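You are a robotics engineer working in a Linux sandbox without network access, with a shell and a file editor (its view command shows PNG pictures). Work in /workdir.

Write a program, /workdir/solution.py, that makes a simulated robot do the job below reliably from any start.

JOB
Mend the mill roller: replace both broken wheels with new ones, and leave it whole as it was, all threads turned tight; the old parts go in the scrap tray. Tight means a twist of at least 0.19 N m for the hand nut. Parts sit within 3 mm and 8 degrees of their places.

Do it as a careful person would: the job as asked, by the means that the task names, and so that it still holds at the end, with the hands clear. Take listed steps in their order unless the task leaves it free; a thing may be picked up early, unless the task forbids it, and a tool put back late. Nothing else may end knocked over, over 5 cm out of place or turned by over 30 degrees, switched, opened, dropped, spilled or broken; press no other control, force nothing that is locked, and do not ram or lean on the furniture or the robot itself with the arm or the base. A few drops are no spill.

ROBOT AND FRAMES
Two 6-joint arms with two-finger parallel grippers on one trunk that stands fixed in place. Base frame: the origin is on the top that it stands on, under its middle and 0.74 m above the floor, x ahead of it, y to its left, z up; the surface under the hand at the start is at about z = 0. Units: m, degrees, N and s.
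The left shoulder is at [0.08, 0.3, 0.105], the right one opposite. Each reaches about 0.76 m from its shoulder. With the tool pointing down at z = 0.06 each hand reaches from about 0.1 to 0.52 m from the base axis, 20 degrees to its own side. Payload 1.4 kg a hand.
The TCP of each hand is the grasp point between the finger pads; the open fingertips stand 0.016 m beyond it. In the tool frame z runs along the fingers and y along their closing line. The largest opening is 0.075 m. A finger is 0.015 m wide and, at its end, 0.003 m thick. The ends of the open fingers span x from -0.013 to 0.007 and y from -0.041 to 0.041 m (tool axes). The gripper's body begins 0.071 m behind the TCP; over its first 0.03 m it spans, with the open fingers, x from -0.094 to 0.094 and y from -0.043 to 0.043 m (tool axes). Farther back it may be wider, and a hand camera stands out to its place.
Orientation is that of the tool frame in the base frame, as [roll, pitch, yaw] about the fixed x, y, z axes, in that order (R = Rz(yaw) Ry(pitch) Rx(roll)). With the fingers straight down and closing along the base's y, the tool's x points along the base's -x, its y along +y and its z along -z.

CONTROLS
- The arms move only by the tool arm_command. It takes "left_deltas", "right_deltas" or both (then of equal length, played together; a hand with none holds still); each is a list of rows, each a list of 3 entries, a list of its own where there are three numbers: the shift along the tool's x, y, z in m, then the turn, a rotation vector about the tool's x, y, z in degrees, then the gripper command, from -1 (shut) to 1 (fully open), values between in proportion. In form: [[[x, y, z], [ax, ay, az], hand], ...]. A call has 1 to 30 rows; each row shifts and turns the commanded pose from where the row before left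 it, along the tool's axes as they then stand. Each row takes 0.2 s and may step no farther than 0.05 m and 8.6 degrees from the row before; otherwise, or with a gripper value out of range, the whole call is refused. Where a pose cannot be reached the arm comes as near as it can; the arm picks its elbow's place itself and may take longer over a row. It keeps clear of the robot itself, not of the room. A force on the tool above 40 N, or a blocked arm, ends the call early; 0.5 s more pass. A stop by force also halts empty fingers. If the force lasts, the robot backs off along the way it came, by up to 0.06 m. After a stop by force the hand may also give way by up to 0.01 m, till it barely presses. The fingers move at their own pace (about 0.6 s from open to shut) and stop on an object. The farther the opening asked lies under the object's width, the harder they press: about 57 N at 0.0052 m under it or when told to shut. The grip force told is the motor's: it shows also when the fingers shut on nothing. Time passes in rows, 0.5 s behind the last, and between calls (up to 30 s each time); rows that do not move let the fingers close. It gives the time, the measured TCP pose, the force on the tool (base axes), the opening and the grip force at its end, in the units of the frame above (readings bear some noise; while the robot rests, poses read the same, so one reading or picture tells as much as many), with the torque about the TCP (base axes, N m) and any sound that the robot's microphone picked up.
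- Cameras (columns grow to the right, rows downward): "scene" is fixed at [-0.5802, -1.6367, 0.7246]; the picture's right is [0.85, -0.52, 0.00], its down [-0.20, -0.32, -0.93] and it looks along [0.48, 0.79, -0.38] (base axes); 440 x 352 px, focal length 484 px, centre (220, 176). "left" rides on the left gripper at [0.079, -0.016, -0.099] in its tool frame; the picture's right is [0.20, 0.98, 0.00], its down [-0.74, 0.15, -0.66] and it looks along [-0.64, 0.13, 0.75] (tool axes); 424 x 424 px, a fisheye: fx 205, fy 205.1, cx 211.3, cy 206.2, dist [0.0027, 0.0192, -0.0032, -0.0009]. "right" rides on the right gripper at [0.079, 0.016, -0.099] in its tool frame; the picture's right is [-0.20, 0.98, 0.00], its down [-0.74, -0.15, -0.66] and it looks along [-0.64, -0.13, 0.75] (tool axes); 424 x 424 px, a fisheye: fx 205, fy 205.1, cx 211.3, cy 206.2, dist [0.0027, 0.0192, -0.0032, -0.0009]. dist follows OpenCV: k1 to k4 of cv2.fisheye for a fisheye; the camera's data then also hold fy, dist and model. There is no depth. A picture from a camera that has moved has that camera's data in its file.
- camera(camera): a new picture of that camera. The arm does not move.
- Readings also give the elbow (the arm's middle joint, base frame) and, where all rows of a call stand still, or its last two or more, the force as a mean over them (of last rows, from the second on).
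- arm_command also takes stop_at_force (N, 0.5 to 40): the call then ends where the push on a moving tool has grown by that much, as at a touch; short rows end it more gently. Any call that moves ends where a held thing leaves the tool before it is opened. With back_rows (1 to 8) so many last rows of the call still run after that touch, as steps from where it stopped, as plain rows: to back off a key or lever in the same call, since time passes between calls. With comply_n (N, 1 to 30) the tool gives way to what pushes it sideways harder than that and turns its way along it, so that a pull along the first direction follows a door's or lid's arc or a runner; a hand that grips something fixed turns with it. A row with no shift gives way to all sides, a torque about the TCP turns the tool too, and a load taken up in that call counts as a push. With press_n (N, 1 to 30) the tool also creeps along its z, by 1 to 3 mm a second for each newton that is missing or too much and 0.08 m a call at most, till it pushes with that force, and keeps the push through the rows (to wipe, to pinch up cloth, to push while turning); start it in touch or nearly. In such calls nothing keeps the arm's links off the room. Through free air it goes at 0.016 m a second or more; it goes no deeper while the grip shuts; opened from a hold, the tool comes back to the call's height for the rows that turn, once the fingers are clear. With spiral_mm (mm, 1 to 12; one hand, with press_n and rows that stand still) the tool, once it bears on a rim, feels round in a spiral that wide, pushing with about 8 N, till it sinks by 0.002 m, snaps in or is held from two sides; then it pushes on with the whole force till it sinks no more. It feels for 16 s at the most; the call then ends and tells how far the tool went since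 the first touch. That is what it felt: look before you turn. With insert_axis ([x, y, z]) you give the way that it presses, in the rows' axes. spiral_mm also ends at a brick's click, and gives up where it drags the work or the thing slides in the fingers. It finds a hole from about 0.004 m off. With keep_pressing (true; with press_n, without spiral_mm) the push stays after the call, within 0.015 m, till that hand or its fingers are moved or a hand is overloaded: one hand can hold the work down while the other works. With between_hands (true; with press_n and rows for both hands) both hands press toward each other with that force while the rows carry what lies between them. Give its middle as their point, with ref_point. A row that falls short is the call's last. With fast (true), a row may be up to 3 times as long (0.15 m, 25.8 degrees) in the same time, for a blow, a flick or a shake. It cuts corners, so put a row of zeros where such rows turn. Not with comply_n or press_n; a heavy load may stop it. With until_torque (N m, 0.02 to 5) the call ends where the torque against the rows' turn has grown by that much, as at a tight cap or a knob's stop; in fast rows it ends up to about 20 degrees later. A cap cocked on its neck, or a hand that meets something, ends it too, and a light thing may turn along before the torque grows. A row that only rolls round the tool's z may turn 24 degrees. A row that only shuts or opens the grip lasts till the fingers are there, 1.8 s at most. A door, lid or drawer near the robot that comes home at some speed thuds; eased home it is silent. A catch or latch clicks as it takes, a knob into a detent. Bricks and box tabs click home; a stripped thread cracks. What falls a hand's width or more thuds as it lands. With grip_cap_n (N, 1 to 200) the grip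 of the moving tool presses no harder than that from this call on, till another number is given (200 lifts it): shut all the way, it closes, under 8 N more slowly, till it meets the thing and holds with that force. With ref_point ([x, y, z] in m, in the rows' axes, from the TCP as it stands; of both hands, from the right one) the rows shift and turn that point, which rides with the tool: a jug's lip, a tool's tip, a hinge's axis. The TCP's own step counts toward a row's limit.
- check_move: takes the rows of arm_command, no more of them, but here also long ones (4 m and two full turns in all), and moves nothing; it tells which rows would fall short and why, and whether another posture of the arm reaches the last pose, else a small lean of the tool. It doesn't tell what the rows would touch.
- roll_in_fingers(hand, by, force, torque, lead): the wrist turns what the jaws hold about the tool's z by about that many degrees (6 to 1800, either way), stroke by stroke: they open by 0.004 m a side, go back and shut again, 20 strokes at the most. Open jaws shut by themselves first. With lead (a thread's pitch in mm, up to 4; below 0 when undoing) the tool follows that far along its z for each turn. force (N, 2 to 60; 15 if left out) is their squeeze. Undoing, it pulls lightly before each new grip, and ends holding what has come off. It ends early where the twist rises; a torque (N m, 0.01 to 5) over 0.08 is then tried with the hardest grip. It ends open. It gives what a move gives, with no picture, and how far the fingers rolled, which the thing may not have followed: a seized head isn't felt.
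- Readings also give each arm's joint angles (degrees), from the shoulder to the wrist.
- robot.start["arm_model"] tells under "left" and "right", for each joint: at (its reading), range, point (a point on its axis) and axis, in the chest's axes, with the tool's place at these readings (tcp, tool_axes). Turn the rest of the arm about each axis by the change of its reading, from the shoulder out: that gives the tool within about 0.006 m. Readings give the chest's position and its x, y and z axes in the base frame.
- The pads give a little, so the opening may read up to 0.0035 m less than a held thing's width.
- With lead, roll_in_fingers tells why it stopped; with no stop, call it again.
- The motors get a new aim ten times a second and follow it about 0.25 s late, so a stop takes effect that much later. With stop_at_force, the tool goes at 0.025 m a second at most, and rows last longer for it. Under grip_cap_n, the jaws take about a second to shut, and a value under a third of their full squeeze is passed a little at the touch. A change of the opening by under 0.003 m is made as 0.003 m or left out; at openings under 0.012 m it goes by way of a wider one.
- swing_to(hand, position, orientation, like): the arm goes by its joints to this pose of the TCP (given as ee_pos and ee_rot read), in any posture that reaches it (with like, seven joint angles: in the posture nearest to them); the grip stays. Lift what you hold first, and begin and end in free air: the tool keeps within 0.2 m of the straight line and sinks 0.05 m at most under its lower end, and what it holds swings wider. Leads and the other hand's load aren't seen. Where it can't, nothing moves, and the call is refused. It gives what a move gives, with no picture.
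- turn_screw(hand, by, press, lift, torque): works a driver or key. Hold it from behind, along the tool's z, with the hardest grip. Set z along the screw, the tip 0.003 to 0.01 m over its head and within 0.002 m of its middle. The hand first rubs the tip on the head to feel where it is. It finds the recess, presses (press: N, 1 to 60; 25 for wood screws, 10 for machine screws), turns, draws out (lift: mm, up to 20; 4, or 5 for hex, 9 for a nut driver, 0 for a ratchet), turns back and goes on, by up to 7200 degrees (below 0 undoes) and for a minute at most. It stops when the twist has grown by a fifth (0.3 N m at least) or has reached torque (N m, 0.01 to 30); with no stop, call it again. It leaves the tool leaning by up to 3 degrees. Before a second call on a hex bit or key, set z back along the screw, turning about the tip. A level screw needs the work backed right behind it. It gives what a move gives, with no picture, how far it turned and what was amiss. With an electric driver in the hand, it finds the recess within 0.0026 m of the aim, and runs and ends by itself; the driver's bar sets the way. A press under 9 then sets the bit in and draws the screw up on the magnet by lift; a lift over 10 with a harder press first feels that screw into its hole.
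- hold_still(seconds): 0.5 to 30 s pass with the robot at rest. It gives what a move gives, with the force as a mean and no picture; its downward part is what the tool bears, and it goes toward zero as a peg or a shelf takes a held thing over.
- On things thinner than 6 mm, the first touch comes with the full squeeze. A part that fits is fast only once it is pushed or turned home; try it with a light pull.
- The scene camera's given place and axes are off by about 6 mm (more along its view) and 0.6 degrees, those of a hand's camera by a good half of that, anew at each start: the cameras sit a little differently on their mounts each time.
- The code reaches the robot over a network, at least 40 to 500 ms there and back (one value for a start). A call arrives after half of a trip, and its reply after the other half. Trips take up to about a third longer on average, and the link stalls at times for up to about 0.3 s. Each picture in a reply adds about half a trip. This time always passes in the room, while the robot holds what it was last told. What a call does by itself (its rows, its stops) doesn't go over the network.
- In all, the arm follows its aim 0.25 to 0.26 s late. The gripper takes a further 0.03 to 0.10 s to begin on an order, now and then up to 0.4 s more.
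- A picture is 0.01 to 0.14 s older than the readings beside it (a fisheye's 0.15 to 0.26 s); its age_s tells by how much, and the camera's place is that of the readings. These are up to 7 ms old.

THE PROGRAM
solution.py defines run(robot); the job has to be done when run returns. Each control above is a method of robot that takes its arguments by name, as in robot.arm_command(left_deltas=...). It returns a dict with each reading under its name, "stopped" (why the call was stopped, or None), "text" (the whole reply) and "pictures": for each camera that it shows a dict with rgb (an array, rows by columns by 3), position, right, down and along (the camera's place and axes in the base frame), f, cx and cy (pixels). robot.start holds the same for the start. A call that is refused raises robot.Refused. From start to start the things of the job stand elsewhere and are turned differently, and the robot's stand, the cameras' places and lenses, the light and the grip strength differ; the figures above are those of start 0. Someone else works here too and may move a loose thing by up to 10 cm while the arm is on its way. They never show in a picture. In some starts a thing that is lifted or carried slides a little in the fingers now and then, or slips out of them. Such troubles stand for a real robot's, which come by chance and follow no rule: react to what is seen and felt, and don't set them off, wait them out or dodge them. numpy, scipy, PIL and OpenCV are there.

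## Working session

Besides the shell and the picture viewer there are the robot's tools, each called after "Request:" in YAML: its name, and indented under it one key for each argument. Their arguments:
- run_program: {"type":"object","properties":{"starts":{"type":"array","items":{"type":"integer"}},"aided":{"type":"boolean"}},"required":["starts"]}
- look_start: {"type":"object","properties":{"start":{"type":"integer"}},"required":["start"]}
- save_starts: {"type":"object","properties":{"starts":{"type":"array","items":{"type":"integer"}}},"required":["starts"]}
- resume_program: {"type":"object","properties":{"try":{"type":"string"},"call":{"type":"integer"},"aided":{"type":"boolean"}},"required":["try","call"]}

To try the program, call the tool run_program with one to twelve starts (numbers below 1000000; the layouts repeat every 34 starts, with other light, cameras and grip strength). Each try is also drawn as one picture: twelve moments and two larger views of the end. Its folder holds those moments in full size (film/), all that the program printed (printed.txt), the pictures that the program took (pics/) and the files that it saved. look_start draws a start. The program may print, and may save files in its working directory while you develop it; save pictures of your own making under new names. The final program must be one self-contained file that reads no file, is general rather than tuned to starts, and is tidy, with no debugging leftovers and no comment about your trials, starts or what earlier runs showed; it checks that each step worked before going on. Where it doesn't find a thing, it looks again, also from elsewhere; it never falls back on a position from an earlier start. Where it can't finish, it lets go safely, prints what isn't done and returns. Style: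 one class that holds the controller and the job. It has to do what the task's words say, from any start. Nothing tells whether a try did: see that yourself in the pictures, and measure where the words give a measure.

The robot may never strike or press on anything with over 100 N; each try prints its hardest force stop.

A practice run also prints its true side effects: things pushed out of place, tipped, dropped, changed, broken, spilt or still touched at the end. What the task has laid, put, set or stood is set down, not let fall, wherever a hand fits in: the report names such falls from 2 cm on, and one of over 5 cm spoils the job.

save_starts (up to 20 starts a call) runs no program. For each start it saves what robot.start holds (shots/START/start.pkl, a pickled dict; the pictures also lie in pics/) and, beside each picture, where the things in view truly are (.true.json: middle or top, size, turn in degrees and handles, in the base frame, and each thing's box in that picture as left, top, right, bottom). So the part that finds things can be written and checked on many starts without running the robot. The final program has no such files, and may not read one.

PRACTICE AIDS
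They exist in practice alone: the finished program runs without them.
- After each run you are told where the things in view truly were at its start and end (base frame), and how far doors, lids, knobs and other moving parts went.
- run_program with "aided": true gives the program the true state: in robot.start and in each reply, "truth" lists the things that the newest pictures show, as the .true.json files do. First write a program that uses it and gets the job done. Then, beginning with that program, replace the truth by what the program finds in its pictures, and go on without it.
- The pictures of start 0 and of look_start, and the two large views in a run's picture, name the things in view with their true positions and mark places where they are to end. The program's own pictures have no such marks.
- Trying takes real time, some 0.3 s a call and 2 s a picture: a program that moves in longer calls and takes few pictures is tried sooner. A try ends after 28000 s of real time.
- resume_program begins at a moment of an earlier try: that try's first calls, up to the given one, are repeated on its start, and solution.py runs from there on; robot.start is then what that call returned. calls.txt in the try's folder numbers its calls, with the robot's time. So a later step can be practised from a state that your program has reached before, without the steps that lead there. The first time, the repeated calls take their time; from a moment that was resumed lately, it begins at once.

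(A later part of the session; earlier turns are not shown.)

```bash
cd /workdir && cat src/a_geometry.py src/d_space.py
```

```text
"""Mend the mill roller: take it apart, scrap the two broken wheels, build it up with new ones.

The arms' readings are some millimetres and degrees off, so each arm is calibrated against what
its hand camera sees, and every grasp and insertion is aimed by fitting part outlines to pictures.
Lengths are in metres and angles in degrees; a pose is a pair (position, rotation matrix).
"""
import heapq
import itertools
import math
from functools import partial
from types import SimpleNamespace

import cv2
import numpy as np
from scipy import ndimage
from scipy.spatial.transform import Rotation

MM = 1e-3
UP = np.array([0.0, 0.0, 1.0])
STILL = (np.zeros(3), np.zeros(3))

# The robot.
HANDS = ("left", "right")
INWARD = {"left": -1, "right": 1}
FOOT = {"left": np.array([0.06, 0.3, 0.0]), "right": np.array([0.06, -0.3, 0.0])}
SHOULDER = np.array([0.02, 0.0, 0.105])
UPPER_ARM = np.array([0.0, 0.0, 0.264])
FOREARM = np.array([0.245, 0.0, 0.06])
WRIST = np.array([0.0, 0.0, -0.074])
HAND = np.array([-0.044, 0.0, -0.1663])
HAND_WEIGHT = np.array([-0.044, 0.0, -0.075])
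JOINT_YIELD = np.array([1.5, 2.9, 5.0, 20.0])
POINT_DOWN = np.diag([-1.0, 1.0, -1.0])
JOINT_MIN = np.array([-148.0, -88.0, 2.0, -88.0, 2.0, -118.0])
JOINT_MAX = np.array([173.0, 118.0, 175.0, 88.0, 178.0, 118.0])
FULL_GAP = 0.075
TIP = 0.016
FINGER = MM * np.array([[-56.3, 3.0, -40.0], [-6.4, 0.1, 16.0], [6.3, 0.5, 16.0],
                        [6.1, 3.2, 16.0], [6.2, 7.9, -11.0], [6.0, 24.9, -51.4]])
# An arm's errors: six joint zeros, the foot's shift (mm) and tilt, the camera's shift (mm) and turn,
# and how much more than JOINT_YIELD the four loaded joints give.
ERROR_SPREAD = np.r_[0.3, 1.5, 1.5, 2.5, 2.0, 3.0, 1, 1, 3, 1.0, 1.5, 4, 3, 5, [0.25] * 3, [0.25] * 4]
MOUNT = slice(11, 17)


# ---------------------------------------------------------------- poses and arm kinematics

def turn(vector):
    return Rotation.from_rotvec(vector, degrees=True).as_matrix()


def turn_vector(rotation):
    return Rotation.from_matrix(rotation).as_rotvec(degrees=True)


def about_x(angle):
    c, s = math.cos(math.radians(angle)), math.sin(math.radians(angle))
    return np.array([[1, 0, 0], [0, c, -s], [0, s, c]])


def about_y(angle):
    c, s = math.cos(math.radians(angle)), math.sin(math.radians(angle))
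    return np.array([[c, 0, s], [0, 1, 0], [-s, 0, c]])


def about_z(angle):
    c, s = math.cos(math.radians(angle)), math.sin(math.radians(angle))
    return np.array([[c, -s, 0], [s, c, 0], [0, 0, 1]])


def wrap(angle, period=360.0):
    return (angle + period / 2) % period - period / 2


def bearing(vector):
    return math.degrees(math.atan2(vector[1], vector[0]))


def compose(a, b):
    return a[0] + a[1] @ b[0], a[1] @ b[1]


def invert(a):
    return -a[1].T @ a[0], a[1].T


def shifted(pose, shift):
    return pose[0] + shift, pose[1]


def nudged(pose, x):
    """The pose moved by x[:3] (mm) and turned by x[3:], both along its own axes."""
    return compose(pose, (MM * x[:3], turn(x[3:])))


def level_pose(point, yaw=0.0, height=0.0):
    return np.array([point[0], point[1], height]), about_z(yaw)


def yaw_of(pose):
    return bearing(pose[1][:, 0])


def levelled(pose, height=None):
    return level_pose(pose[0], yaw_of(pose), pose[0][2] if height is None else height)


def tilt_of(pose):
    return math.degrees(math.acos(np.clip(pose[1][2, 2], -1, 1)))


def heading_of(tool):
    return bearing(tool[1][:, 1]) - 90


def attitude(heading, lean):
    """Fingers down, leaning toward the heading; they close level and across it."""
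    return about_z(heading) @ about_y(-lean) @ POINT_DOWN


def arm_chain(hand, q):
    """Shoulder, elbow, wrist and the tool's pose for six joint angles."""
    side = INWARD[hand]
    frame = about_z(side * q[0])
    shoulder = FOOT[hand] + frame @ SHOULDER
    elbow = shoulder + frame @ about_y(q[1]) @ UPPER_ARM
    wrist = elbow + frame @ about_y(q[1] + q[2] - 90) @ FOREARM
    frame = frame @ about_y(q[1] + q[2] + q[3] - 180)
    palm = frame @ about_x(-side * (q[4] - 90)) @ about_z(-side * q[5])
    return shoulder, elbow, wrist, (wrist + frame @ WRIST + palm @ HAND, palm @ POINT_DOWN)


def joint_angles(hand, pose):
    """The elbow-up joint angles for a tool pose, or None beyond the arm's length."""
    side = INWARD[hand]
    palm = pose[1] @ POINT_DOWN
    centre = pose[0] - palm @ HAND - FOOT[hand]
    swing = bearing(centre)
    pitch, sway, roll = Rotation.from_matrix(about_z(-swing) @ palm).as_euler("YXZ", degrees=True)
    x, _, z = about_z(-swing) @ centre - about_y(pitch) @ WRIST - SHOULDER
    upper, fore = UPPER_ARM[2], np.linalg.norm(FOREARM)
    cosine = (x * x + z * z - upper ** 2 - fore ** 2) / (2 * upper * fore)
    if abs(cosine) > 1:
        return None
    bend = math.acos(cosine)
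    lift = math.degrees(math.atan2(x, z) - math.atan2(fore * math.sin(bend), upper + fore * cosine))
    elbow = math.degrees(bend + math.atan2(FOREARM[2], FOREARM[0]))
    return np.array([side * swing, lift, elbow, pitch + 180 - lift - elbow, 90 - side * sway, -side * roll])


def joint_margin(q):
    """Degrees left to the nearest joint limit."""
    return -math.inf if q is None else min((q - JOINT_MIN).min(), (JOINT_MAX - q).min())


def foot_error(hand, error):
    tilt = about_x(error[9]) @ about_y(error[10])
    return FOOT[hand] - tilt @ FOOT[hand] + MM * error[6:9], tilt


def joint_errors(hand, q, error):
    """True minus read joint angles: the zeros are off, and the joints yield to the arm's weight."""
    shoulder, elbow, wrist, (tcp, axes) = arm_chain(hand, q)
    outward, sideways, _ = about_z(INWARD[hand] * q[0]).T
    palm = tcp + axes @ HAND_WEIGHT
    loads = np.array([(palm + 0.6 * wrist + elbow - 2.6 * shoulder) @ outward,
                      (palm + 0.6 * wrist - 1.6 * elbow) @ outward,
                      (palm - wrist) @ outward, (palm - wrist) @ sideways * INWARD[hand]])
    return error[:6] + np.r_[0, JOINT_YIELD * (1 + error[17:21]) * loads, 0]


def true_tool(hand, q, error):
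    return compose(foot_error(hand, error), arm_chain(hand, q + joint_errors(hand, q, error))[3])


def motor_angles(hand, pose, error):
    """The joint readings at which the tool truly has this pose, or None."""
    q = joint_angles(hand, compose(invert(foot_error(hand, error)), pose))
    return None if q is None else q - joint_errors(hand, q - joint_errors(hand, q, error), error)


def azimuth(hand, point):
    return bearing(point - FOOT[hand])


def sweep(hand, start, goal, stride):
    """The poses after start on the way to goal; azimuth, reach and attitude change evenly."""
    first, last = azimuth(hand, start[0]), azimuth(hand, goal[0])
    a, b = swung(start, FOOT[hand], -first), swung(goal, FOOT[hand], -last)
    spin = turn_vector(a[1].T @ b[1])
    length = math.hypot(np.linalg.norm(b[0] - a[0]), math.radians(last - first) * (max(a[0][0], b[0][0]) - FOOT[hand][0]))
    angle = np.linalg.norm(a[1] @ spin + (last - first) * UP)
    count = max(1, math.ceil(max(length / stride, angle / 7.5)))
    return [swung((a[0] + share * (b[0] - a[0]), a[1] @ turn(share * spin)), FOOT[hand], first + share * (last - first))
            for share in np.arange(1, count + 1) / count]


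def apart(a, b):
    """Distance and angle between two poses."""
    return np.linalg.norm(a[0] - b[0]), np.linalg.norm(turn_vector(a[1].T @ b[1]))


def swung(pose, centre, angle):
    """The pose turned about the vertical through centre."""
    return centre + about_z(angle) @ (pose[0] - centre), about_z(angle) @ pose[1]




# ---------------------------------------------------------------- the chart of the table top

CELL = 0.004
REACH = 0.68


def new_chart(centre):
    """What was last seen at each cell of the table's plane, and from where."""
    side = around(REACH, CELL)
    cells = (grid(side, side, [0.0]) + centre).reshape(len(side), len(side), 3)
    return SimpleNamespace(cells=cells, tint=0 * cells, eyes=cells + UP, seen=np.zeros(cells.shape[:2], bool))


def chart_value(chart, layer, points):
    index = np.rint((points[..., :2] - chart.cells[0, 0, :2]) / CELL).astype(int).clip(0, len(layer) - 1)
    return layer[index[..., 0], index[..., 1]]


def lifted_cells(chart, where, height):
    """Where the things that were seen at these cells lie, if they are this high."""
    cells, eyes = chart.cells[where], chart.eyes[where]
    return cells + (eyes - cells) * height / eyes[..., 2:]


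def disc(radius):
    return (np.linalg.norm(grid(*[around(radius, CELL)] * 2), axis=1) <= radius).reshape(-1, len(around(radius, CELL)))


def note_view(chart, view, wood, hiders):
    """Enters a picture; hiders are the upright cylinders (centre, radius, bottom, top) in the way."""
    eye = view.camera[0]
    shown = np.linalg.norm(chart.cells - eye, axis=-1) < 2.5 * eye[2]
    shown[shown] = within(view.usable, pixels(view, view.camera, chart.cells[shown]))
    for centre, *size in hiders:
        shown[shown] = ~behind(eye, chart.cells[shown], *size, centre[:2])
    chart.tint[shown] = sample(tints(view, wood), pixels(view, view.camera, chart.cells[shown]))
    chart.eyes[shown] = eye
    chart.seen |= shown


def update_distances(chart, known):
    """Each cell's distance from anything but bare table, and from big things that aren't known."""
    other = ndimage.binary_opening(chart.seen & ~is_table(chart.tint), np.ones((2, 2)))
    chart.bare = CELL * ndimage.distance_transform_edt(chart.seen & ~other)
    strange = other & ~known & ~is_red(chart.tint)
    core = CELL * ndimage.distance_transform_edt(strange) > 0.04
    big = ndimage.binary_dilation(core, np.ones((3, 3)), 18, strange)
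    chart.open = CELL * ndimage.distance_transform_edt(~big) if big.any() else np.ones(big.shape)


def patches(chart, kind, known):
    """The places where the chart shows a lone patch of this part's colour and size, the likeliest first."""
    counted = chart.seen & ~known
    inner, outer = disc(kind.radius), disc(kind.radius + 0.034)
    outer &= np.pad(~disc(kind.radius + 0.018), (len(outer) - len(disc(kind.radius + 0.018))) // 2, constant_values=True)

    def share(mask, kernel, least):
        hits, total = (cv2.filter2D(layer.astype(np.float32), -1, kernel.astype(np.float32))
                       for layer in (counted & mask, counted))
        return hits / np.maximum(total, least * kernel.sum())

    background = share(is_table(chart.tint) | is_red(chart.tint), outer, 0.3)
    score = cv2.GaussianBlur(share(kind.colour(chart.tint), inner, 0.7) + background - 1, (0, 0), 1)
    peaks = (score == ndimage.maximum_filter(score, 13)) & (score > 0.25) & (chart.open > 0)
    return list(lifted_cells(chart, peaks, 0.6 * kind.height)[np.argsort(-score[peaks])])


def tray_pose(chart):
    labels, count = ndimage.label(ndimage.binary_opening(chart.seen & is_red(chart.tint), np.ones((2, 2))))
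    for label in range(1, count + 1):
        if (labels == label).sum() * CELL ** 2 > 0.01:
            foot, rim = (cv2.convexHull((lifted_cells(chart, labels == label, height)[:, :2] / MM).astype(np.float32))
                         for height in (0, TRAY[2]))
            middle, size, yaw = cv2.minAreaRect(cv2.intersectConvexConvex(foot, rim)[1])
            if np.abs(MM * np.sort(size)[::-1] - 2 * np.array(TRAY[:2])).max() < 0.02:
                return level_pose(MM * np.array(middle), yaw + 90 * (size[0] < size[1]))
    return None


# ---------------------------------------------------------------- room for the arm

# Spheres (x, y, z, radius in mm, tool axes) that cover a shut finger and the rest of the hand.
FINGER_SPHERES = MM * np.array([[4, 2, 14, 2], [-4, 2, 14, 2], [2, 3, 2, 4], [-14, 2, 2, 3], [0, 4, -12, 6],
                                [-26, 3, -12, 4], [-2, 8, -28, 8], [-38, 4, -26, 5], [-4, 14, -48, 11],
                                [-28, 8, -48, 11], [-50, 4, -44, 8], [-4, 14, -64, 11]])
BODY_SPHERES = MM * np.array([*([x, y, -86, 15] for x in (-79, -50, -20, 10, 35) for y in (-28, 0, 28)),
                              [-44, 0, -125, 45], [-44, 0, -170, 45], [45, 0, -125, 20], [72, 0, -150, 30]])
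# The robot keeps the line of its upper arm out of these spheres round the right hand.
SELF_SPHERES = MM * np.array([[72, 20, -151, 81], [-5, -55, -62, 66], [-5, 55, -62, 66]])
CAMERA_RADIUS = 0.022
LINK_RADIUS = 0.04
# How far an unknown thing may overhang its foot, by height; none stands higher than the last one.
OVERHANG = ((0.0, 0.14, 0.16, 0.2, 0.27, 0.3), (0.0, 0.07, 0.07, 0.0, 0.0, -0.1))


def block(pose, radius, top, half=(0.0, 0.0)):
    """An upright box with rounded corners that stands on the table."""
    return [*pose[0][:2], *pose[1][:2, 0], *half, radius, top]


def tray_walls(tray):
    return [block(compose(tray, level_pose(side * np.array(middle))), 0.002, TRAY[2], half) for side in (-1, 1)
            for middle, half in (((TRAY[0] - 0.002, 0), (0, TRAY[1])), ((0, TRAY[1] - 0.002), (TRAY[0], 0)))]


def block_distances(points, blocks):
    """The distance of each point from the nearest of the blocks."""
    x, y, cosine, sine, half_x, half_y, radius, top = np.array(blocks).T
    dx, dy = points[:, :1] - x, points[:, 1:2] - y
    aside = np.hypot(np.maximum(np.abs(cosine * dx + sine * dy) - half_x, 0),
                     np.maximum(np.abs(cosine * dy - sine * dx) - half_y, 0)) - radius
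    above = points[:, 2:] - top
    return np.where((aside > 0) & (above > 0), np.hypot(aside, above), np.maximum(aside, above)).min(1)


POLE = [block(level_pose((0, 0)), 0.052, 0.06), block(level_pose((0, 0)), 0.045, 0.11),
        block(level_pose((-0.07, 0)), 0.025, 1.0, (0.065, 0))]
```

```bash
cd /workdir && cat src/e_motion.py src/f_seeing.py
```

```text
# ---------------------------------------------------------------- the controller and the job

LEANS = range(-15, 45, 5)
LIFT = 0.06
SURVEYS = ((0.16, 0), (0.24, 15), (0.13, -15), (0.2, 0))
HOVER = STUD_TOP + 0.012
REGRASP = 30
GRIP_FORCE = 40
NUT_FORCE = 30
NUT_OPENING = 0.062
STROKES = 150
TIGHT = 0.45


class RollerRepair:
    """Does the job with one arm (self.hand), which it drives in true poses.

    A step that went wrong but can be tried again raises InterruptedError, one that can't RuntimeError.
    """

    def __init__(self, robot):
        self.robot = robot
        self.readings = robot.start
        self.arms = {}
        for self.hand in HANDS:
            mount = compose(invert(self.reading()), camera_pose(robot.start["pictures"][self.hand]))
            self.arms[self.hand] = SimpleNamespace(gap=FULL_GAP, mount=mount, error=0 * ERROR_SPREAD)
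        self.roller = self.tray = self.chart = self.wood = self.held = None
        self.parts, self.barred, self.mirages = [], [], []

    # ------------------------------------------------------------ motion

    @property
    def arm(self):
        return self.arms[self.hand]

    def read(self, name):
        return np.array(self.readings[f"{self.hand}_{name}"])

    def reading(self):
        return self.read("ee_pos"), Rotation.from_euler("xyz", self.read("ee_rot"), degrees=True).as_matrix()

    def tool(self):
        """The tool's true pose, as far as the calibration knows it."""
        return true_tool(self.hand, joint_angles(self.hand, self.reading()), self.arm.error)

    def motor_pose(self, pose):
        """What the readings show when the tool truly has this pose."""
        q = motor_angles(self.hand, pose, self.arm.error)
        if q is None:
            raise InterruptedError("a pose is out of reach")
        return arm_chain(self.hand, q)[3]

    def rows(self, steps):
        grip = float(np.clip(2 * self.arm.gap / FULL_GAP - 1, -1, 1))
        return [[list(map(float, shift)), list(map(float, spin)), grip] for shift, spin in steps]

    def send(self, steps, **options):
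        """Plays (shift, turn) steps with the present opening; tells why they were stopped, if so."""
        rows = self.rows(steps)
        for first in range(0, len(rows), 30):
            self.readings = self.robot.arm_command(**{f"{self.hand}_deltas": rows[first:first + 30]}, **options)
            stopped = self.readings["stopped"]
            if self.held and ("left the tool" in (stopped or "") or self.read("finger_gap") < 0.024):
                self.lose(self.held, "slipped out of the fingers")
            if stopped:
                return stopped
        return None

    def lose(self, part, how):
        """Notes that a part is not where it was thought to be, so that it will be looked for."""
        place = compose(self.tool(), part.hold)[0] if part is self.held else part.pose[0]
        if not part.exact:
            self.mirages.append(place)
        self.held, part.pose, part.last_place = None, None, place * [1, 1, 0]
        raise InterruptedError(f"the {part.kind.name} {how}")

    def steps(self, poses, stride=0.03):
        corners = [self.tool(), *poses]
        path = [self.reading()] + [self.motor_pose(pose) for start, goal in zip(corners, poses)
                                   for pose in sweep(self.hand, start, goal, stride)]
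        moves = [compose(invert(before), after) for before, after in zip(path, path[1:])]
        return [(shift, turn_vector(spin)) for shift, spin in moves]

    def move(self, *poses, stride=0.03, rest=0):
        """Moves through the poses, then stands still for rest rows; backs out if something holds the arm."""
        steps = self.steps(poses, stride)
        stopped = self.send(steps + [STILL] * rest)
        out_of_reach = any("out of reach" in key for key in self.readings)
        if stopped or apart(self.tool(), poses[-1])[0] > (0.008 if out_of_reach else 0.025):
            self.barred.append(poses[-1])
            if not stopped and not out_of_reach:
                self.send([(-shift @ turn(spin), -spin) for shift, spin in steps[:-11:-1]])
            raise InterruptedError(stopped or "the arm does not get to a pose")

    def rise(self, height, **options):
        self.move(shifted(self.tool(), height * UP), **options)

    def settle(self, pose, tolerance=0.5 * MM, tries=3):
        """Takes out what friction and sag leave between the tool and the pose."""
        for _ in range(tries):
            distance, angle = apart(self.tool(), pose)
            if distance < tolerance and angle < tolerance / MM:
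                break
            self.move(pose, rest=1)

    def press(self, force, rows=8, poses=(), **options):
        """Creeps straight down until the tool bears on something with this force, also on its way through poses."""
        way = compose(invert(self.reading()), self.motor_pose(shifted(self.tool(), -0.02 * UP)))[0]
        self.send(self.steps(poses) + [STILL] * rows, press_n=force, insert_axis=(way / np.linalg.norm(way)).tolist(), **options)

    def fingers(self, gap, force=200):
        self.arm.gap = min(gap, FULL_GAP)
        self.send([STILL] * 2, grip_cap_n=force)
        return float(self.read("finger_gap"))

    def eased(self, pose):
        """The pose, leaning outward by as little more as the arm's joints allow."""
        outward = about_z(azimuth(self.hand, pose[0]))
        poses = [(pose[0], outward @ about_y(-lean) @ outward.T @ pose[1]) for lean in range(0, 50, 2)]
        return max(poses, key=lambda leaning: min(4, joint_margin(motor_angles(self.hand, leaning, self.arm.error))))

    def perch(self, direction, radius, height, roll=0, lean=15):
        """A pose in the air, given round the arm's foot."""
        return self.eased((FOOT[self.hand] + about_z(direction) @ [radius, 0, height],
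                           about_z(direction) @ about_y(-lean) @ about_z(roll) @ POINT_DOWN))

    # ------------------------------------------------------------ keeping clear

    def flat_blocks(self):
        return POLE + [block(self.roller, 0.003, PLATE[2], PLATE[:2]),
                       *(block(level_pose(FOOT[hand]), 0.012, 0.005, (0.036, 0.1)) for hand in HANDS)]

    def blocks(self, spare=()):
        """The known obstacles, without the parts or the roller that are to be touched."""
        def counts(thing):
            return not any(thing is other for other in spare)

        blocks = self.flat_blocks() + [block(level_pose(FOOT[hand]), *((0.05, 0.15) if hand == self.hand else (0.08, 1.0)))
                                       for hand in HANDS]
        if counts(self.roller):
            blocks += [block(self.roller, 0.012, STUD_TOP), block(self.roller, 0.029, PILE[-1][1])]
        if self.tray is not None:
            blocks += tray_walls(self.tray)
        return blocks + [block(part.pose, part.kind.radius, part.pose[0][2] + part.kind.height) for part in self.parts
                         if part.pose is not None and part is not self.held and counts(part)
                         and (counts(self.roller) or not self.is_mounted(part))]

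    def is_mounted(self, part):
        return (part is not self.held and part.pose is not None
                and np.linalg.norm((part.pose[0] - self.roller[0])[:2]) < 0.008)

    def is_seated(self, part):
        return self.is_mounted(part) and part.pose[0][2] < part.seat + 0.004

    def risk(self, pose, blocks, gap=None, berth=0.025):
        """Grows as the arm comes near its joint limits, itself, known obstacles or big unknown things."""
        q = motor_angles(self.hand, pose, self.arm.error)
        margin = joint_margin(q)
        if margin < 1:
            return math.inf
        shoulder, elbow, wrist, read = arm_chain(self.hand, q)
        finger = FINGER_SPHERES + [0, (self.read("finger_gap") if gap is None else gap) / 2, 0, 0]
        spheres = [[*self.arm.mount[0], CAMERA_RADIUS], *BODY_SPHERES, *finger, *finger * [1, -1, 1, 1]]
        if self.held:
            points = ring(self.held.kind.radius - 0.004, 8)[0] + 0.004 * UP
            spheres += [[*self.held.hold[0] + self.held.hold[1] @ point, 0.004] for point in points]
        spheres = np.array(spheres)
        links = np.concatenate([np.linspace(shoulder, elbow, 5)[3:], np.linspace(elbow, wrist, 4)[1:]])
        points = np.concatenate([pose[0] + spheres[:, :3] @ pose[1].T, links])
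        radii = np.r_[spheres[:, 3], [LINK_RADIUS] * len(links)]
        known = min((block_distances(points, blocks) - radii).min(), points[0, 2] - CAMERA_RADIUS)
        unknown = (chart_value(self.chart, self.chart.open, points) - radii
                   - np.interp(points[:, 2] - radii / 2, *OVERHANG)).min()
        centres = read[0] + SELF_SPHERES[:, :3] * [1, INWARD[self.hand], 1] @ read[1].T
        own = (np.linalg.norm(centres - np.linspace(shoulder, elbow, 14)[:, None], axis=-1) - SELF_SPHERES[:, 3]).min()
        barred = any(distance < 0.02 and angle < 12 for distance, angle in (apart(pose, other) for other in self.barred))
        return (max(0, 8 - margin) ** 2 / 16 + (max(0, berth - known) / 0.01) ** 2 + max(0, 1 - unknown / 0.02) ** 2
                + 2 * max(0, 2.5 - own / 0.01) ** 2 + 50 * barred + 1000 * (known < 0 or own < -0.003))

    def travel(self, goal, rest=2):
        """Goes to the goal by the quickest of the safe ways over a few poses above both ends."""
        nodes, blocks = [self.tool(), goal], self.blocks()
        for pose in nodes[:2]:
            direction, radius = azimuth(self.hand, pose[0]), np.linalg.norm((pose[0] - FOOT[self.hand])[:2])
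            nodes += [shifted(pose, rise * UP) for rise in (0.05, 0.215 - pose[0][2]) if rise > 0.02]
            nodes += [self.perch(direction, reach, height)
                      for reach in (0.17, 0.3, min(radius, 0.42)) for height in (0.13, 0.235)]
        nodes = nodes[:2] + [pose for pose in nodes[2:] if self.risk(pose, blocks) < 1000]

        def least(a, b):
            distance, angle = apart(nodes[a], nodes[b])
            return max(distance / 0.03, angle / 7.5)

        queue, done = [(0.0, 0.0, True, [0])], set()
        while queue:
            _, cost, checked, path = heapq.heappop(queue)
            if path[-1] in done:
                continue
            if not checked:
                poses = sweep(self.hand, nodes[path[-2]], nodes[path[-1]], 0.02)
                cost += sum(0.67 + 2 * self.risk(pose, blocks, berth=0.04) for pose in poses) + 0.5
                if cost < math.inf:
                    heapq.heappush(queue, (cost + least(path[-1], 1), cost, True, path))
            elif path[-1] == 1:
                return self.move(*(nodes[index] for index in path[1:]), rest=rest)
            else:
                done.add(path[-1])
                for index in set(range(len(nodes))) - done:
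                    heapq.heappush(queue, (cost + least(path[-1], index) + least(index, 1), cost, False, path + [index]))
        raise InterruptedError("no way leads to a pose")

    def strain(self, pose, blocks, gap, lift):
        """How bad a place to work at this is, with the way up from it."""
        roll = wrap(heading_of(pose) - azimuth(self.hand, pose[0]))
        if abs(roll) > 115:
            return math.inf
        return (roll / 40) ** 2 + sum(self.risk(shifted(pose, rise * UP), blocks, gap) for rise in (0, lift))

    # ------------------------------------------------------------ seeing

    def look(self):
        picture = self.robot.camera(camera=self.hand)["pictures"][self.hand]
        q = joint_angles(self.hand, compose(camera_pose(picture), invert(self.arm.mount)))
        view = SimpleNamespace(hand=self.hand, q=q, mount=self.arm.mount, gap=float(self.read("finger_gap")),
                               rgb=np.asarray(picture["rgb"], np.uint8), dist=np.array(picture["dist"]),
                               centre=np.array([picture["cx"], picture["cy"]]),
                               focal=np.array([picture["f"], picture["fy"]]))
        view.camera, view.usable = true_camera(view, self.arm.error), open_mask(view, self.arm.error)
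        return view

    def look_from(self, pose):
        self.move(pose, rest=2)
        return self.look()

    def note(self, view):
        hiders = [(self.roller[0], 0.034, 0, ROLLER_TOP), (np.zeros(2), 0.055, 0, 0.11), (np.array([-0.03, 0]), 0.05, 0, 0.3),
                  *((FOOT[hand], 0.055, 0, 0.16 if hand == self.hand else 0.3) for hand in HANDS)]
        if self.held:
            foot = compose(self.tool(), self.held.hold)[0]
            hiders.append((foot, self.held.kind.radius + 0.004, foot[2] - 0.003, foot[2] + self.held.kind.height + 0.003))
        note_view(self.chart, view, self.wood, hiders)
        update_distances(self.chart, self.covered(self.flat_blocks()))
        return view

    def covered(self, blocks):
        return block_distances(self.chart.cells.reshape(-1, 3), blocks).reshape(self.chart.seen.shape) < 0

    def raise_arms(self):
        """Straight up first and with shut fingers: a hand may start close beside something tall."""
        for self.hand in HANDS:
            position = self.tool()[0]
            direction, radius = azimuth(self.hand, position), np.linalg.norm((position - FOOT[self.hand])[:2])
            self.fingers(0.015)
            self.move(*(self.perch(direction, radius, height, lean=0) for height in (0.18, 0.24, 0.3)), rest=1)
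            self.move(self.perch(direction, 0.18, 0.3))
            self.fingers(FULL_GAP)

    def stow(self):
        self.move(self.perch(azimuth(self.hand, self.tool()[0]), 0.2, 0.32), self.perch(-45 * INWARD[self.hand], 0.28, 0.32))

    def find_roller(self):
        """Looks round with both hands for the hand nut, and calibrates the nearer arm above it."""
        for direction, radius, height in ((30, 0.17, 0.245), (65, 0.14, 0.245), (0, 0.14, 0.245), (100, 0.18, 0.245),
                                          (45, 0.28, 0.26), (-45, 0.2, 0.3)):
            for hand in HANDS[::-1]:
                self.hand = hand
                view = self.look_from(self.perch(direction * INWARD[hand], radius, height))
                for place, _ in seated_nuts(view, self.arm.error):
                    working, self.hand = sorted(HANDS, key=lambda side: np.linalg.norm(place - FOOT[side]))
                    if np.linalg.norm((place - FOOT[working])[:2]) < 0.42:
                        self.stow()
                        self.hand = working
                        if self.calibrate(place):
                            return
        raise RuntimeError("the roller was not found")

    def calibrate(self, place):
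        direction, radius = azimuth(self.hand, place), np.linalg.norm((place - FOOT[self.hand])[:2])
        self.move(self.perch(direction, max(radius, 0.14), 0.245))
        views = [self.look_from(self.perch(direction + aside, max(radius + farther, 0.125), height, roll, lean))
                 for aside, farther, height, roll, lean in (
                     (0, 0, 0.225, 0, 17), (0, 0, 0.225, 45, 19), (0, 0, 0.225, 70, 22), (0, 0.03, 0.225, 0, 15),
                     (0, 0, 0.225, -45, 19), (0, 0, 0.225, -70, 22), (-25, -0.06, 0.225, 0, 27),
                     (0, -0.05, 0.25, 0, 35), (25, -0.06, 0.225, 0, 27))]
        found = calibration([views[index] for index in (0, 1, 4, 3, 2, 5, 6, 7, 8)])
        if found is None:
            return False
        self.arm.error, self.roller, nut = found
        self.parts = [new_part(kind, seat, nut if kind is HAND_NUT else levelled(self.roller, seat)) for kind, seat in PILE]
        self.wood, self.chart = wood_colour(views, self.arm.error), new_chart(FOOT[self.hand])
        for view in views:
            view.camera, view.usable = true_camera(view, self.arm.error), open_mask(view, self.arm.error)
            self.note(view)
        return True

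    def survey(self, radius, offset):
        """Looks over all of the table within reach, except where there is no room for the hand."""
        directions = [INWARD[self.hand] * (angle + offset) for angle in (-65, -30, 5, 40, 75, 110)]
        present = azimuth(self.hand, self.tool()[0])
        if abs(directions[0] - present) > abs(directions[-1] - present):
            directions.reverse()
        for direction in directions:
            self.look_over(direction, radius)

    def look_over(self, direction, radius):
        pose = self.perch(direction, radius, 0.235)
        if self.risk(pose, self.blocks()) < 8:
            self.travel(pose)
            self.note(self.look())
            self.tray = tray_pose(self.chart) or self.tray

    def sightings(self, part, ignored=()):
        """Places in the chart that look like this part and that no other part accounts for."""
        others = [other.pose[0] for other in self.parts
                  if other is not part and other is not self.held and other.kind is part.kind and other.pose is not None]
        return [place for place in patches(self.chart, part.kind, self.covered(self.flat_blocks()))
                if all(np.linalg.norm((place - other)[:2]) > 0.035 for other in [*others, *ignored])]

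    def find(self, part):
        """Finds where a part lies: near its last place, else by looking round from other places."""
        last = part.last_place
        if last is not None:
            if np.linalg.norm(last - self.roller[0]) < 0.06:
                part.pose, part.exact = self.seen_on_shaft(part), True
                if part.pose is not None:
                    return
            self.look_over(azimuth(self.hand, last), np.clip(np.linalg.norm(last - FOOT[self.hand]) - 0.08, 0.16, 0.36))
        for attempt, survey in enumerate((*SURVEYS, None)):
            places = self.sightings(part, self.mirages if attempt < 2 else ())
            near = [place for place in places if last is None or np.linalg.norm(place - last) < 0.15]
            if near or places and attempt > 0:
                part.pose, part.exact = level_pose((near or places)[0]), False
                return
            if survey:
                self.survey(*survey)
        raise RuntimeError(f"a {part.kind.name} was not found")

    def examine(self, view, outline, pose, shifts, swing, spread, alike=(0,)):
        """The exact pose of a part that lies within these shifts and this swing of a pose, or None.

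        Of the turns at which its teeth look alike, the one at which its bore fits too is taken.
        """
        pose = search_pose(view, view.camera, outline, pose, shifts, around(swing, 3), view.usable)
        fit = max((fit_pose(view, view.camera, outline, compose(pose, level_pose((0, 0), angle)), spread, view.usable)
                   for angle in alike), key=lambda fit: fit.good)
        self.last_fit = fit
        return fit.pose if fit.share > 0.5 and fit.good > 20 else None

    def locate(self, view, kind, pose, span, swing, spread=(3, 3, 3, 1, 1, 3)):
        """The exact pose of a part that stands level near this pose, or None."""
        shifts = grid(around(span, 1.2 * MM), around(span, 1.2 * MM), [0])
        return self.examine(view, kind.outline, pose, shifts, swing, spread, np.arange(0, kind.period, 360 / kind.teeth))

    def seen_hold(self, part):
        """How a picture shows the part to sit in the fingers, where it may have slid along the pads."""
        shifts = grid(around(7 * MM, 1.2 * MM), [0], around(7 * MM, 1.2 * MM)) @ part.hold[1]
        pose = self.examine(self.look(), part.kind.close_outline, compose(self.tool(), part.hold), shifts, 6,
                            (2, 2, 2, 2, 2, 3))
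        return part.hold if pose is None else compose(invert(self.tool()), pose)

    def seen_on_shaft(self, part):
        """The pose in which the part is seen on the shaft, on its seat or caught higher up, or None."""
        self.travel(self.perch(azimuth(self.hand, self.roller[0]), np.linalg.norm(self.roller[0] - FOOT[self.hand]), 0.21))
        view, kind = self.look(), part.kind
        shifts = grid(around(3 * MM, 1.5 * MM), around(3 * MM, 1.5 * MM), np.arange(0, STUD_TOP + MM - part.seat, 2 * MM))
        pose = self.examine(view, kind.close_outline, levelled(self.roller, part.seat), shifts, kind.period / 2,
                            (2, 2, 2, 2, 2, 3), np.arange(0, kind.period, 360 / kind.teeth))
        if pose is not None and pose[0][2] < part.seat + 0.004 and kind is not HAND_NUT:
            return levelled(self.roller, part.seat)
        return pose and levelled(pose)
```

```bash
cd /workdir && cat src/b_edges.py src/c_models.py
```

```text
# ---------------------------------------------------------------- pictures and edge fitting

def camera_pose(picture):
    axes = np.stack([picture["right"], picture["down"], picture["along"]], 1)
    return np.array(picture["position"]), Rotation.from_matrix(axes).as_matrix()


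def true_mount(view, error):
    return nudged(view.mount, np.r_[view.mount[1].T @ error[11:14], error[14:17]])


def true_camera(view, error):
    return compose(true_tool(view.hand, view.q, error), true_mount(view, error))


def project(view, points):
    """Pixels of points given in the camera's axes."""
    radius = np.hypot(points[..., 0], points[..., 1]) + 1e-12
    angle = np.minimum(np.arctan2(radius, points[..., 2]), 1.4)
    bent = angle * np.polyval([*view.dist[::-1], 1.0], angle * angle)
    return view.centre + view.focal * points[..., :2] * (bent / radius)[..., None]


def pixels(view, camera, points):
    return project(view, (points - camera[0]) @ camera[1])


def sight_lines(view, camera, uv):
    offset = (np.asarray(uv, float) - view.centre) / view.focal
    bent = np.linalg.norm(offset, axis=-1, keepdims=True) + 1e-12
    angle = bent
    for _ in range(8):
        angle = bent / np.polyval([*view.dist[::-1], 1.0], angle * angle)
    return np.concatenate([offset / bent * np.sin(angle), np.cos(angle)], -1) @ camera[1].T


def on_level(view, camera, uv, height):
    ray = sight_lines(view, camera, uv)
    return camera[0] + ray * ((height - camera[0][2]) / np.minimum(ray[..., 2:], -1e-6))


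def all_pixels(view):
    return grid(np.arange(view.rgb.shape[0]), np.arange(view.rgb.shape[1]))[:, ::-1].reshape(*view.rgb.shape[:2], 2)


def lens_mask(view):
    uv = all_pixels(view)
    size = np.array(view.rgb.shape[1::-1])
    return (np.linalg.norm(uv - size / 2, axis=-1) < 0.525 * size[0]) & ((uv > 3) & (uv < size - 4)).all(-1)


def open_mask(view, error):
    """The pixels that show the room and not the hand."""
    mount = true_mount(view, error)
    rays = sight_lines(view, mount, all_pixels(view)[::4, ::4])
    hand = np.kron(rays[..., 2] < -0.6 * rays[..., 0], np.ones((4, 4))).astype(np.uint8)
    corners = np.concatenate([FINGER, FINGER * [1, 0, 1], MM * np.array([[-75, 0, -60], [6, 27, -60]])])
    for side in (-1, 1):
        uv = pixels(view, mount, (corners + [0, view.gap / 2, 0]) * [1, side, 1])
        cv2.fillConvexPoly(hand, cv2.convexHull(np.rint(uv).astype(np.int32)), 1)
    return lens_mask(view) & (cv2.dilate(hand, np.ones((5, 5), np.uint8)) == 0)


def sample(image, uv):
    height, width = image.shape[:2]
    u, v = np.clip(uv[..., 0], 0, width - 1.001), np.clip(uv[..., 1], 0, height - 1.001)
    column, row = u.astype(int), v.astype(int)
    a, b = (u - column)[..., None], (v - row)[..., None]
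    return ((image[row, column] * (1 - a) + image[row, column + 1] * a) * (1 - b)
            + (image[row + 1, column] * (1 - a) + image[row + 1, column + 1] * a) * b)


def within(mask, uv):
    column, row = np.rint(uv[..., 0]).astype(int), np.rint(uv[..., 1]).astype(int)
    inside = (column >= 0) & (row >= 0) & (column < mask.shape[1]) & (row < mask.shape[0])
    return inside & mask[row * inside, column * inside]


def edges(points, tangents, contrast, keep=True, tag=""):
    """Edge samples. Outside is to the right of the tangent as the camera sees it; contrast is
    the colour change expected from inside to outside, or zeros for any change."""
    points = np.asarray(points, float)
    keep = np.broadcast_to(keep, len(points))
    return SimpleNamespace(points=points[keep], tangents=np.broadcast_to(tangents, points.shape)[keep],
                           contrast=np.broadcast_to(contrast, points.shape)[keep],
                           tags=np.full(keep.sum(), tag, object))


def joined(*groups):
    return SimpleNamespace(**{name: np.concatenate([getattr(group, name) for group in groups])
                              for name in ("points", "tangents", "contrast", "tags")})


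def edge_pixels(view, camera, outline):
    """Where the edge samples lie in the picture, and their outward normals there."""
    uv = pixels(view, camera, outline.points)
    along = pixels(view, camera, outline.points + 1e-4 * outline.tangents) - uv
    along /= np.linalg.norm(along, axis=1, keepdims=True) + 1e-12
    return uv, along[:, ::-1] * [-1, 1]


def edge_strengths(view, uv, normals, contrast, steps):
    """How strongly the colour changes as expected, at each step along each normal."""
    across = normals[:, ::-1] * [1, -1]
    spots = (uv[:, None, None] + steps[None, :, None, None] * normals[:, None, None]
             + np.array([-0.7, 0, 0.7])[None, None, :, None] * across[:, None, None])
    profile = sample(view.rgb, spots).mean(2)
    slope = 2 * ndimage.gaussian_filter1d(profile, 1.2, axis=1, order=1)
    signed = (slope * contrast[:, None]).sum(-1)
    strength = np.where(contrast.any(1)[:, None], signed, np.linalg.norm(slope, axis=-1))
    return strength / (profile.mean((1, 2))[:, None] + 20)


def match_edges(view, camera, outline, reach, usable):
    """Finds each edge sample in the picture, within reach pixels of where it is expected."""
    uv, normals = edge_pixels(view, camera, outline)
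    shown = within(usable, uv)
    uv, normals = uv[shown], normals[shown]
    steps = np.arange(-reach - 2, reach + 2.01, 0.5)
    strength = edge_strengths(view, uv, normals, outline.contrast[shown], steps)
    score = strength * np.exp(-0.5 * (steps / reach) ** 2)
    score[:, :4] = score[:, -4:] = -1
    rows, best = np.arange(len(uv)), score.argmax(1)
    before, peak, after = strength[rows, best - 1], strength[rows, best], strength[rows, best + 1]
    offset = 0.5 * (before - after) / np.minimum(before - 2 * peak + after, -1e-9)
    found = (np.abs(offset) <= 1) & (peak > 0.025)
    return SimpleNamespace(points=outline.points[shown], normals=normals, tags=outline.tags[shown],
                           uv=uv + (steps[best] + 0.5 * np.clip(offset, -1, 1))[:, None] * normals,
                           weights=found * np.clip(peak / 0.08, 0, 1))


def misfit(view, camera, match):
    return ((pixels(view, camera, match.points) - match.uv) * match.normals).sum(1)


def fit_edges(sights, x, spread, reaches, prior=None):
    """Adjusts x so that model outlines fall on the pictures' edges.

    A sight is (view, camera, outline, usable): camera(x) is the camera's pose in the model's
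    frame, outline(eye) the edges seen from there, usable the pixels that may show them.
    """
    x, spread = np.array(x, float), np.asarray(spread, float)
    prior = x.copy() if prior is None else prior
    for reach in reaches:
        matches = [match_edges(view, camera(x), outline(camera(x)[0]), reach, usable)
                   for view, camera, outline, usable in sights]
        trust = np.concatenate([match.weights for match in matches])

        def misfits(y):
            return np.concatenate([misfit(view, camera(y), match)
                                   for (view, camera, _, _), match in zip(sights, matches)])

        errors = misfits(x)
        slopes = np.stack([misfits(x + step) - errors for step in 0.01 * np.diag(spread)], 1) / 0.01
        step = np.zeros(len(x))
        for scale in (0.6 * reach, 0.4 * reach, 0.25 * reach, 0.2 * reach):
            weights = trust / (1 + ((errors + slopes @ step) / scale) ** 2) / 0.5 ** 2
            stiffness = slopes.T @ (weights[:, None] * slopes) + np.eye(len(x))
            step = -np.linalg.solve(stiffness, slopes.T @ (weights * errors) + (x - prior) / spread)
        x += step * spread
    errors = misfits(x)
    good = (np.abs(errors) < 0.7) & (trust > 0)
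    tags = np.concatenate([match.tags for match in matches])
    return SimpleNamespace(x=x, good=int(good.sum()), share=good.sum() / max(len(good), 1),
                           shares={tag: good[tags == tag].mean() for tag in set(tags)},
                           spread=spread * np.sqrt(np.diag(np.linalg.inv(stiffness))), matches=matches)


def fit_pose(view, camera, outline, pose, spread, usable, reaches=(3, 2, 2)):
    """Refines the pose of one thing in one picture."""
    fit = fit_edges([(view, lambda x: compose(invert(nudged(pose, x)), camera), outline, usable)],
                    np.zeros(6), spread, reaches)
    fit.pose = nudged(pose, fit.x)
    return fit


def search_pose(view, camera, outline, pose, shifts, turns, usable, blur=1.2):
    """Of all these turns about the thing's z and shifts, the pose whose outline fits best."""
    smooth = cv2.GaussianBlur(view.rgb.astype(np.float32), (0, 0), blur)
    level = smooth.mean(2, keepdims=True) + 20
    slopes = np.dstack([np.gradient(smooth, axis=1) / level, np.gradient(smooth, axis=0) / level])
    results = []
    for angle in turns:
        turned = pose[0], pose[1] @ about_z(angle)
        local = compose(invert(turned), camera)
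        model = outline(local[0])
        normals = edge_pixels(view, local, model)[1]
        uv = pixels(view, local, model.points[None] + shifts[:, None])
        found = sample(slopes, uv)
        slope = found[..., :3] * normals[:, :1] + found[..., 3:] * normals[:, 1:]
        strength = np.where(model.contrast.any(1), (slope * model.contrast).sum(-1), np.linalg.norm(slope, axis=-1))
        scores = (np.clip(strength / 0.15, -1, 1) * within(usable, uv)).mean(1)
        results.append((scores.max(), shifted(turned, turned[1] @ shifts[scores.argmax()])))
    return max(results, key=lambda result: result[0])[1]


def grid(*axes):
    return np.stack(np.meshgrid(*axes, indexing="ij"), -1).reshape(-1, len(axes))


def around(span, step):
    return step * np.arange(-round(span / step), round(span / step) + 1)
# ---------------------------------------------------------------- outlines of the things

BRIGHTER = np.array([0.65, 0.6, 0.3])
LESS_GREEN = np.array([1.0, -0.7, 0.0])
LESS_BLUE = np.array([0.6, 0.2, -0.8])
LESS_PALE = np.array([0.1, -0.2, -0.95])
LESS_YELLOW = np.array([-0.3, -0.45, 0.85])
ANY_CHANGE = np.zeros(3)

PLATE = (0.07, 0.055, 0.012)
FLANGE = (0.036, 0.016)
BORE = 0.0167
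NUT_SEAT = 0.1485
ROLLER_TOP = 0.176
SHAFT_TOP = 0.148
STUD_TOP = 0.158
PITCH = 0.0015
TRAY = (0.08, 0.06, 0.03)
TRAY_FLOOR = 0.004
WHEEL = SimpleNamespace(height=0.017, disc=0.0073, hub=0.0158,
                        tooth=[(21.0, -19.9), (26.8, -7.1), (28.7, -0.6), (28.8, 5.5), (21.0, 9.3)])
SPACER = SimpleNamespace(height=0.0094, radius=0.0147)
GEAR = SimpleNamespace(height=0.0147, disc=0.0091, tooth=[(25.6, -4.5), (28.1, -1.4), (28.2, 2.7), (25.7, 6.0)])
NUT = SimpleNamespace(mean_radius=0.0212, wave=0.00267, lobes=(0.0157, 0.0261))


def ring(radius, count):
    angles = np.linspace(0, 2 * np.pi, count, endpoint=False)
    radial = np.stack([np.cos(angles), np.sin(angles), 0 * angles], 1)
    return radius * radial, np.cross(UP, radial)


def polyline(corners, counts, margin=0.1):
    """Points and tangents along the stretches between consecutive corners."""
    points, tangents = [], []
    for a, b, count in zip(corners[:-1], corners[1:], counts):
        shares = np.linspace(margin, 1 - margin, count) if count > 1 else np.full(count, 0.5)
        points.append(a + shares[:, None] * (b - a))
        tangents.append(np.tile((b - a) / np.linalg.norm(b - a), (count, 1)))
    return np.concatenate(points), np.concatenate(tangents)


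def rectangle(half_x, half_y, count, margin=0.1):
    corners = np.array([[1, -1, 0], [1, 1, 0], [-1, 1, 0], [-1, -1, 0], [1, -1, 0]]) * [half_x, half_y, 0]
    return polyline(corners, [count] * 4, margin)


def facing(eye, points, tangents):
    """Whether the wall under a counter-clockwise contour is turned toward the eye."""
    return ((eye - points) * np.cross(tangents, UP)).sum(1) > 0


def on_near_side(eye, points):
    return ((eye - points)[:, :2] * points[:, :2]).sum(1) > 0


def silhouette(eye, points, tangents, bottom, top):
    """The outline of an upright prism: its foot where it faces the eye, else its top."""
    return points + np.where(facing(eye, points, tangents), bottom, top)[:, None] * UP


def behind(eye, points, radius, bottom, top, centre=(0.0, 0.0)):
    """Whether an upright cylinder stands between the eye and each point."""
    start, way = points[:, :2] - centre, eye - points
    rise = np.where(np.abs(way[:, 2]) < 1e-6, 1e-6, way[:, 2])
    ends = np.sort(np.clip((np.array([[bottom], [top]]) - points[:, 2]) / rise, 0, 1), axis=0)
    nearest = np.clip(-(start * way[:, :2]).sum(1) / ((way[:, :2] ** 2).sum(1) + 1e-12), *ends)
    return (ends[1] > ends[0]) & (np.linalg.norm(start + nearest[:, None] * way[:, :2], axis=1) < radius)


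def finger_outline(eye):
    groups = []
    for side in (-1, 1):
        points, tangents = polyline((FINGER + [0, FULL_GAP / 2, 0]) * [1, side, 1], (16, 2, 1, 7, 12))
        groups.append(edges(points, -side * tangents, BRIGHTER, points[:, 2] > -0.032 - (points[:, 0] > 0)))
    return joined(*groups)


def stand_outline(eye, pile_top=ROLLER_TOP):
    """The base plate and the green flange on it."""
    points, tangents = rectangle(*PLATE[:2], 24, 0.04)
    points = silhouette(eye, points, tangents, 0, PLATE[2])
    plate = edges(points, tangents, BRIGHTER, ~behind(eye, points, 0.031, 0.02, pile_top), "plate")
    points, tangents = ring(FLANGE[0], 48)
    points = silhouette(eye, points, tangents, PLATE[2], FLANGE[1])
    return joined(plate, edges(points, tangents, LESS_GREEN, ~behind(eye, points, 0.031, 0.02, pile_top), "flange"))


def nut_outline(eye):
    """The five-lobed knob, with its foot at the origin and a lobe along x."""
    angles = np.linspace(0, 2 * np.pi, 80, endpoint=False)
    points = ring(1.0, 80)[0] * (NUT.mean_radius + NUT.wave * np.cos(5 * angles))[:, None]
    tangents = np.roll(points, -1, 0) - np.roll(points, 1, 0)
    tangents /= np.linalg.norm(tangents, axis=1, keepdims=True)
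    return edges(silhouette(eye, points, tangents, *NUT.lobes), tangents, LESS_BLUE,
                 facing(eye, points, tangents) == on_near_side(eye, points), "nut")


def toothed(tooth, count, samples):
    """The contour of count teeth, each given by its corners as (radius in mm, angle)."""
    corners = [about_z(angle + 360 * k / count)[:, 0] * radius * MM for k in range(count) for radius, angle in tooth]
    return polyline(np.array(corners + corners[:1]), samples * count, 0.25)


def bore_outline(height, contrast):
    points, tangents = rectangle(BORE / 2, BORE / 2, 7, 0.15)
    return edges(points + height * UP, -tangents, contrast)


def wheel_outline(eye, contrast=LESS_PALE):
    """The top faces of a crusher wheel; its shiny sides take the colour of the table."""
    points, tangents = toothed(WHEEL.tooth, 8, [2, 2, 1, 3, 3])
    points = points + WHEEL.disc * UP
    teeth = edges(points, tangents, contrast, ~behind(eye, points, WHEEL.hub + MM, 0, WHEEL.height))
    return joined(teeth, bore_outline(WHEEL.height, contrast))


def close_wheel_outline(eye):
    points, tangents = toothed(WHEEL.tooth, 8, [2, 2, 1, 3, 3])
    hub, along = ring(WHEEL.hub, 36)
    return joined(wheel_outline(eye, ANY_CHANGE),
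                  edges(points, tangents, ANY_CHANGE, on_near_side(eye, points) & facing(eye, points, tangents)),
                  edges(hub + WHEEL.height * UP, along, ANY_CHANGE, ~facing(eye, hub, along)))


def spacer_outline(eye, contrast=LESS_YELLOW):
    points, tangents = ring(SPACER.radius, 48)
    return joined(edges(silhouette(eye, points, tangents, 0, SPACER.height), tangents, contrast),
                  bore_outline(SPACER.height, contrast))


def gear_outline(eye, contrast=BRIGHTER):
    points, tangents = toothed(GEAR.tooth, 20, [1, 1, 1, 1])
    outer = facing(eye, points, tangents) == on_near_side(eye, points)
    return joined(edges(silhouette(eye, points, tangents, 0, GEAR.disc), tangents, contrast, outer),
                  bore_outline(GEAR.height, ANY_CHANGE))
```

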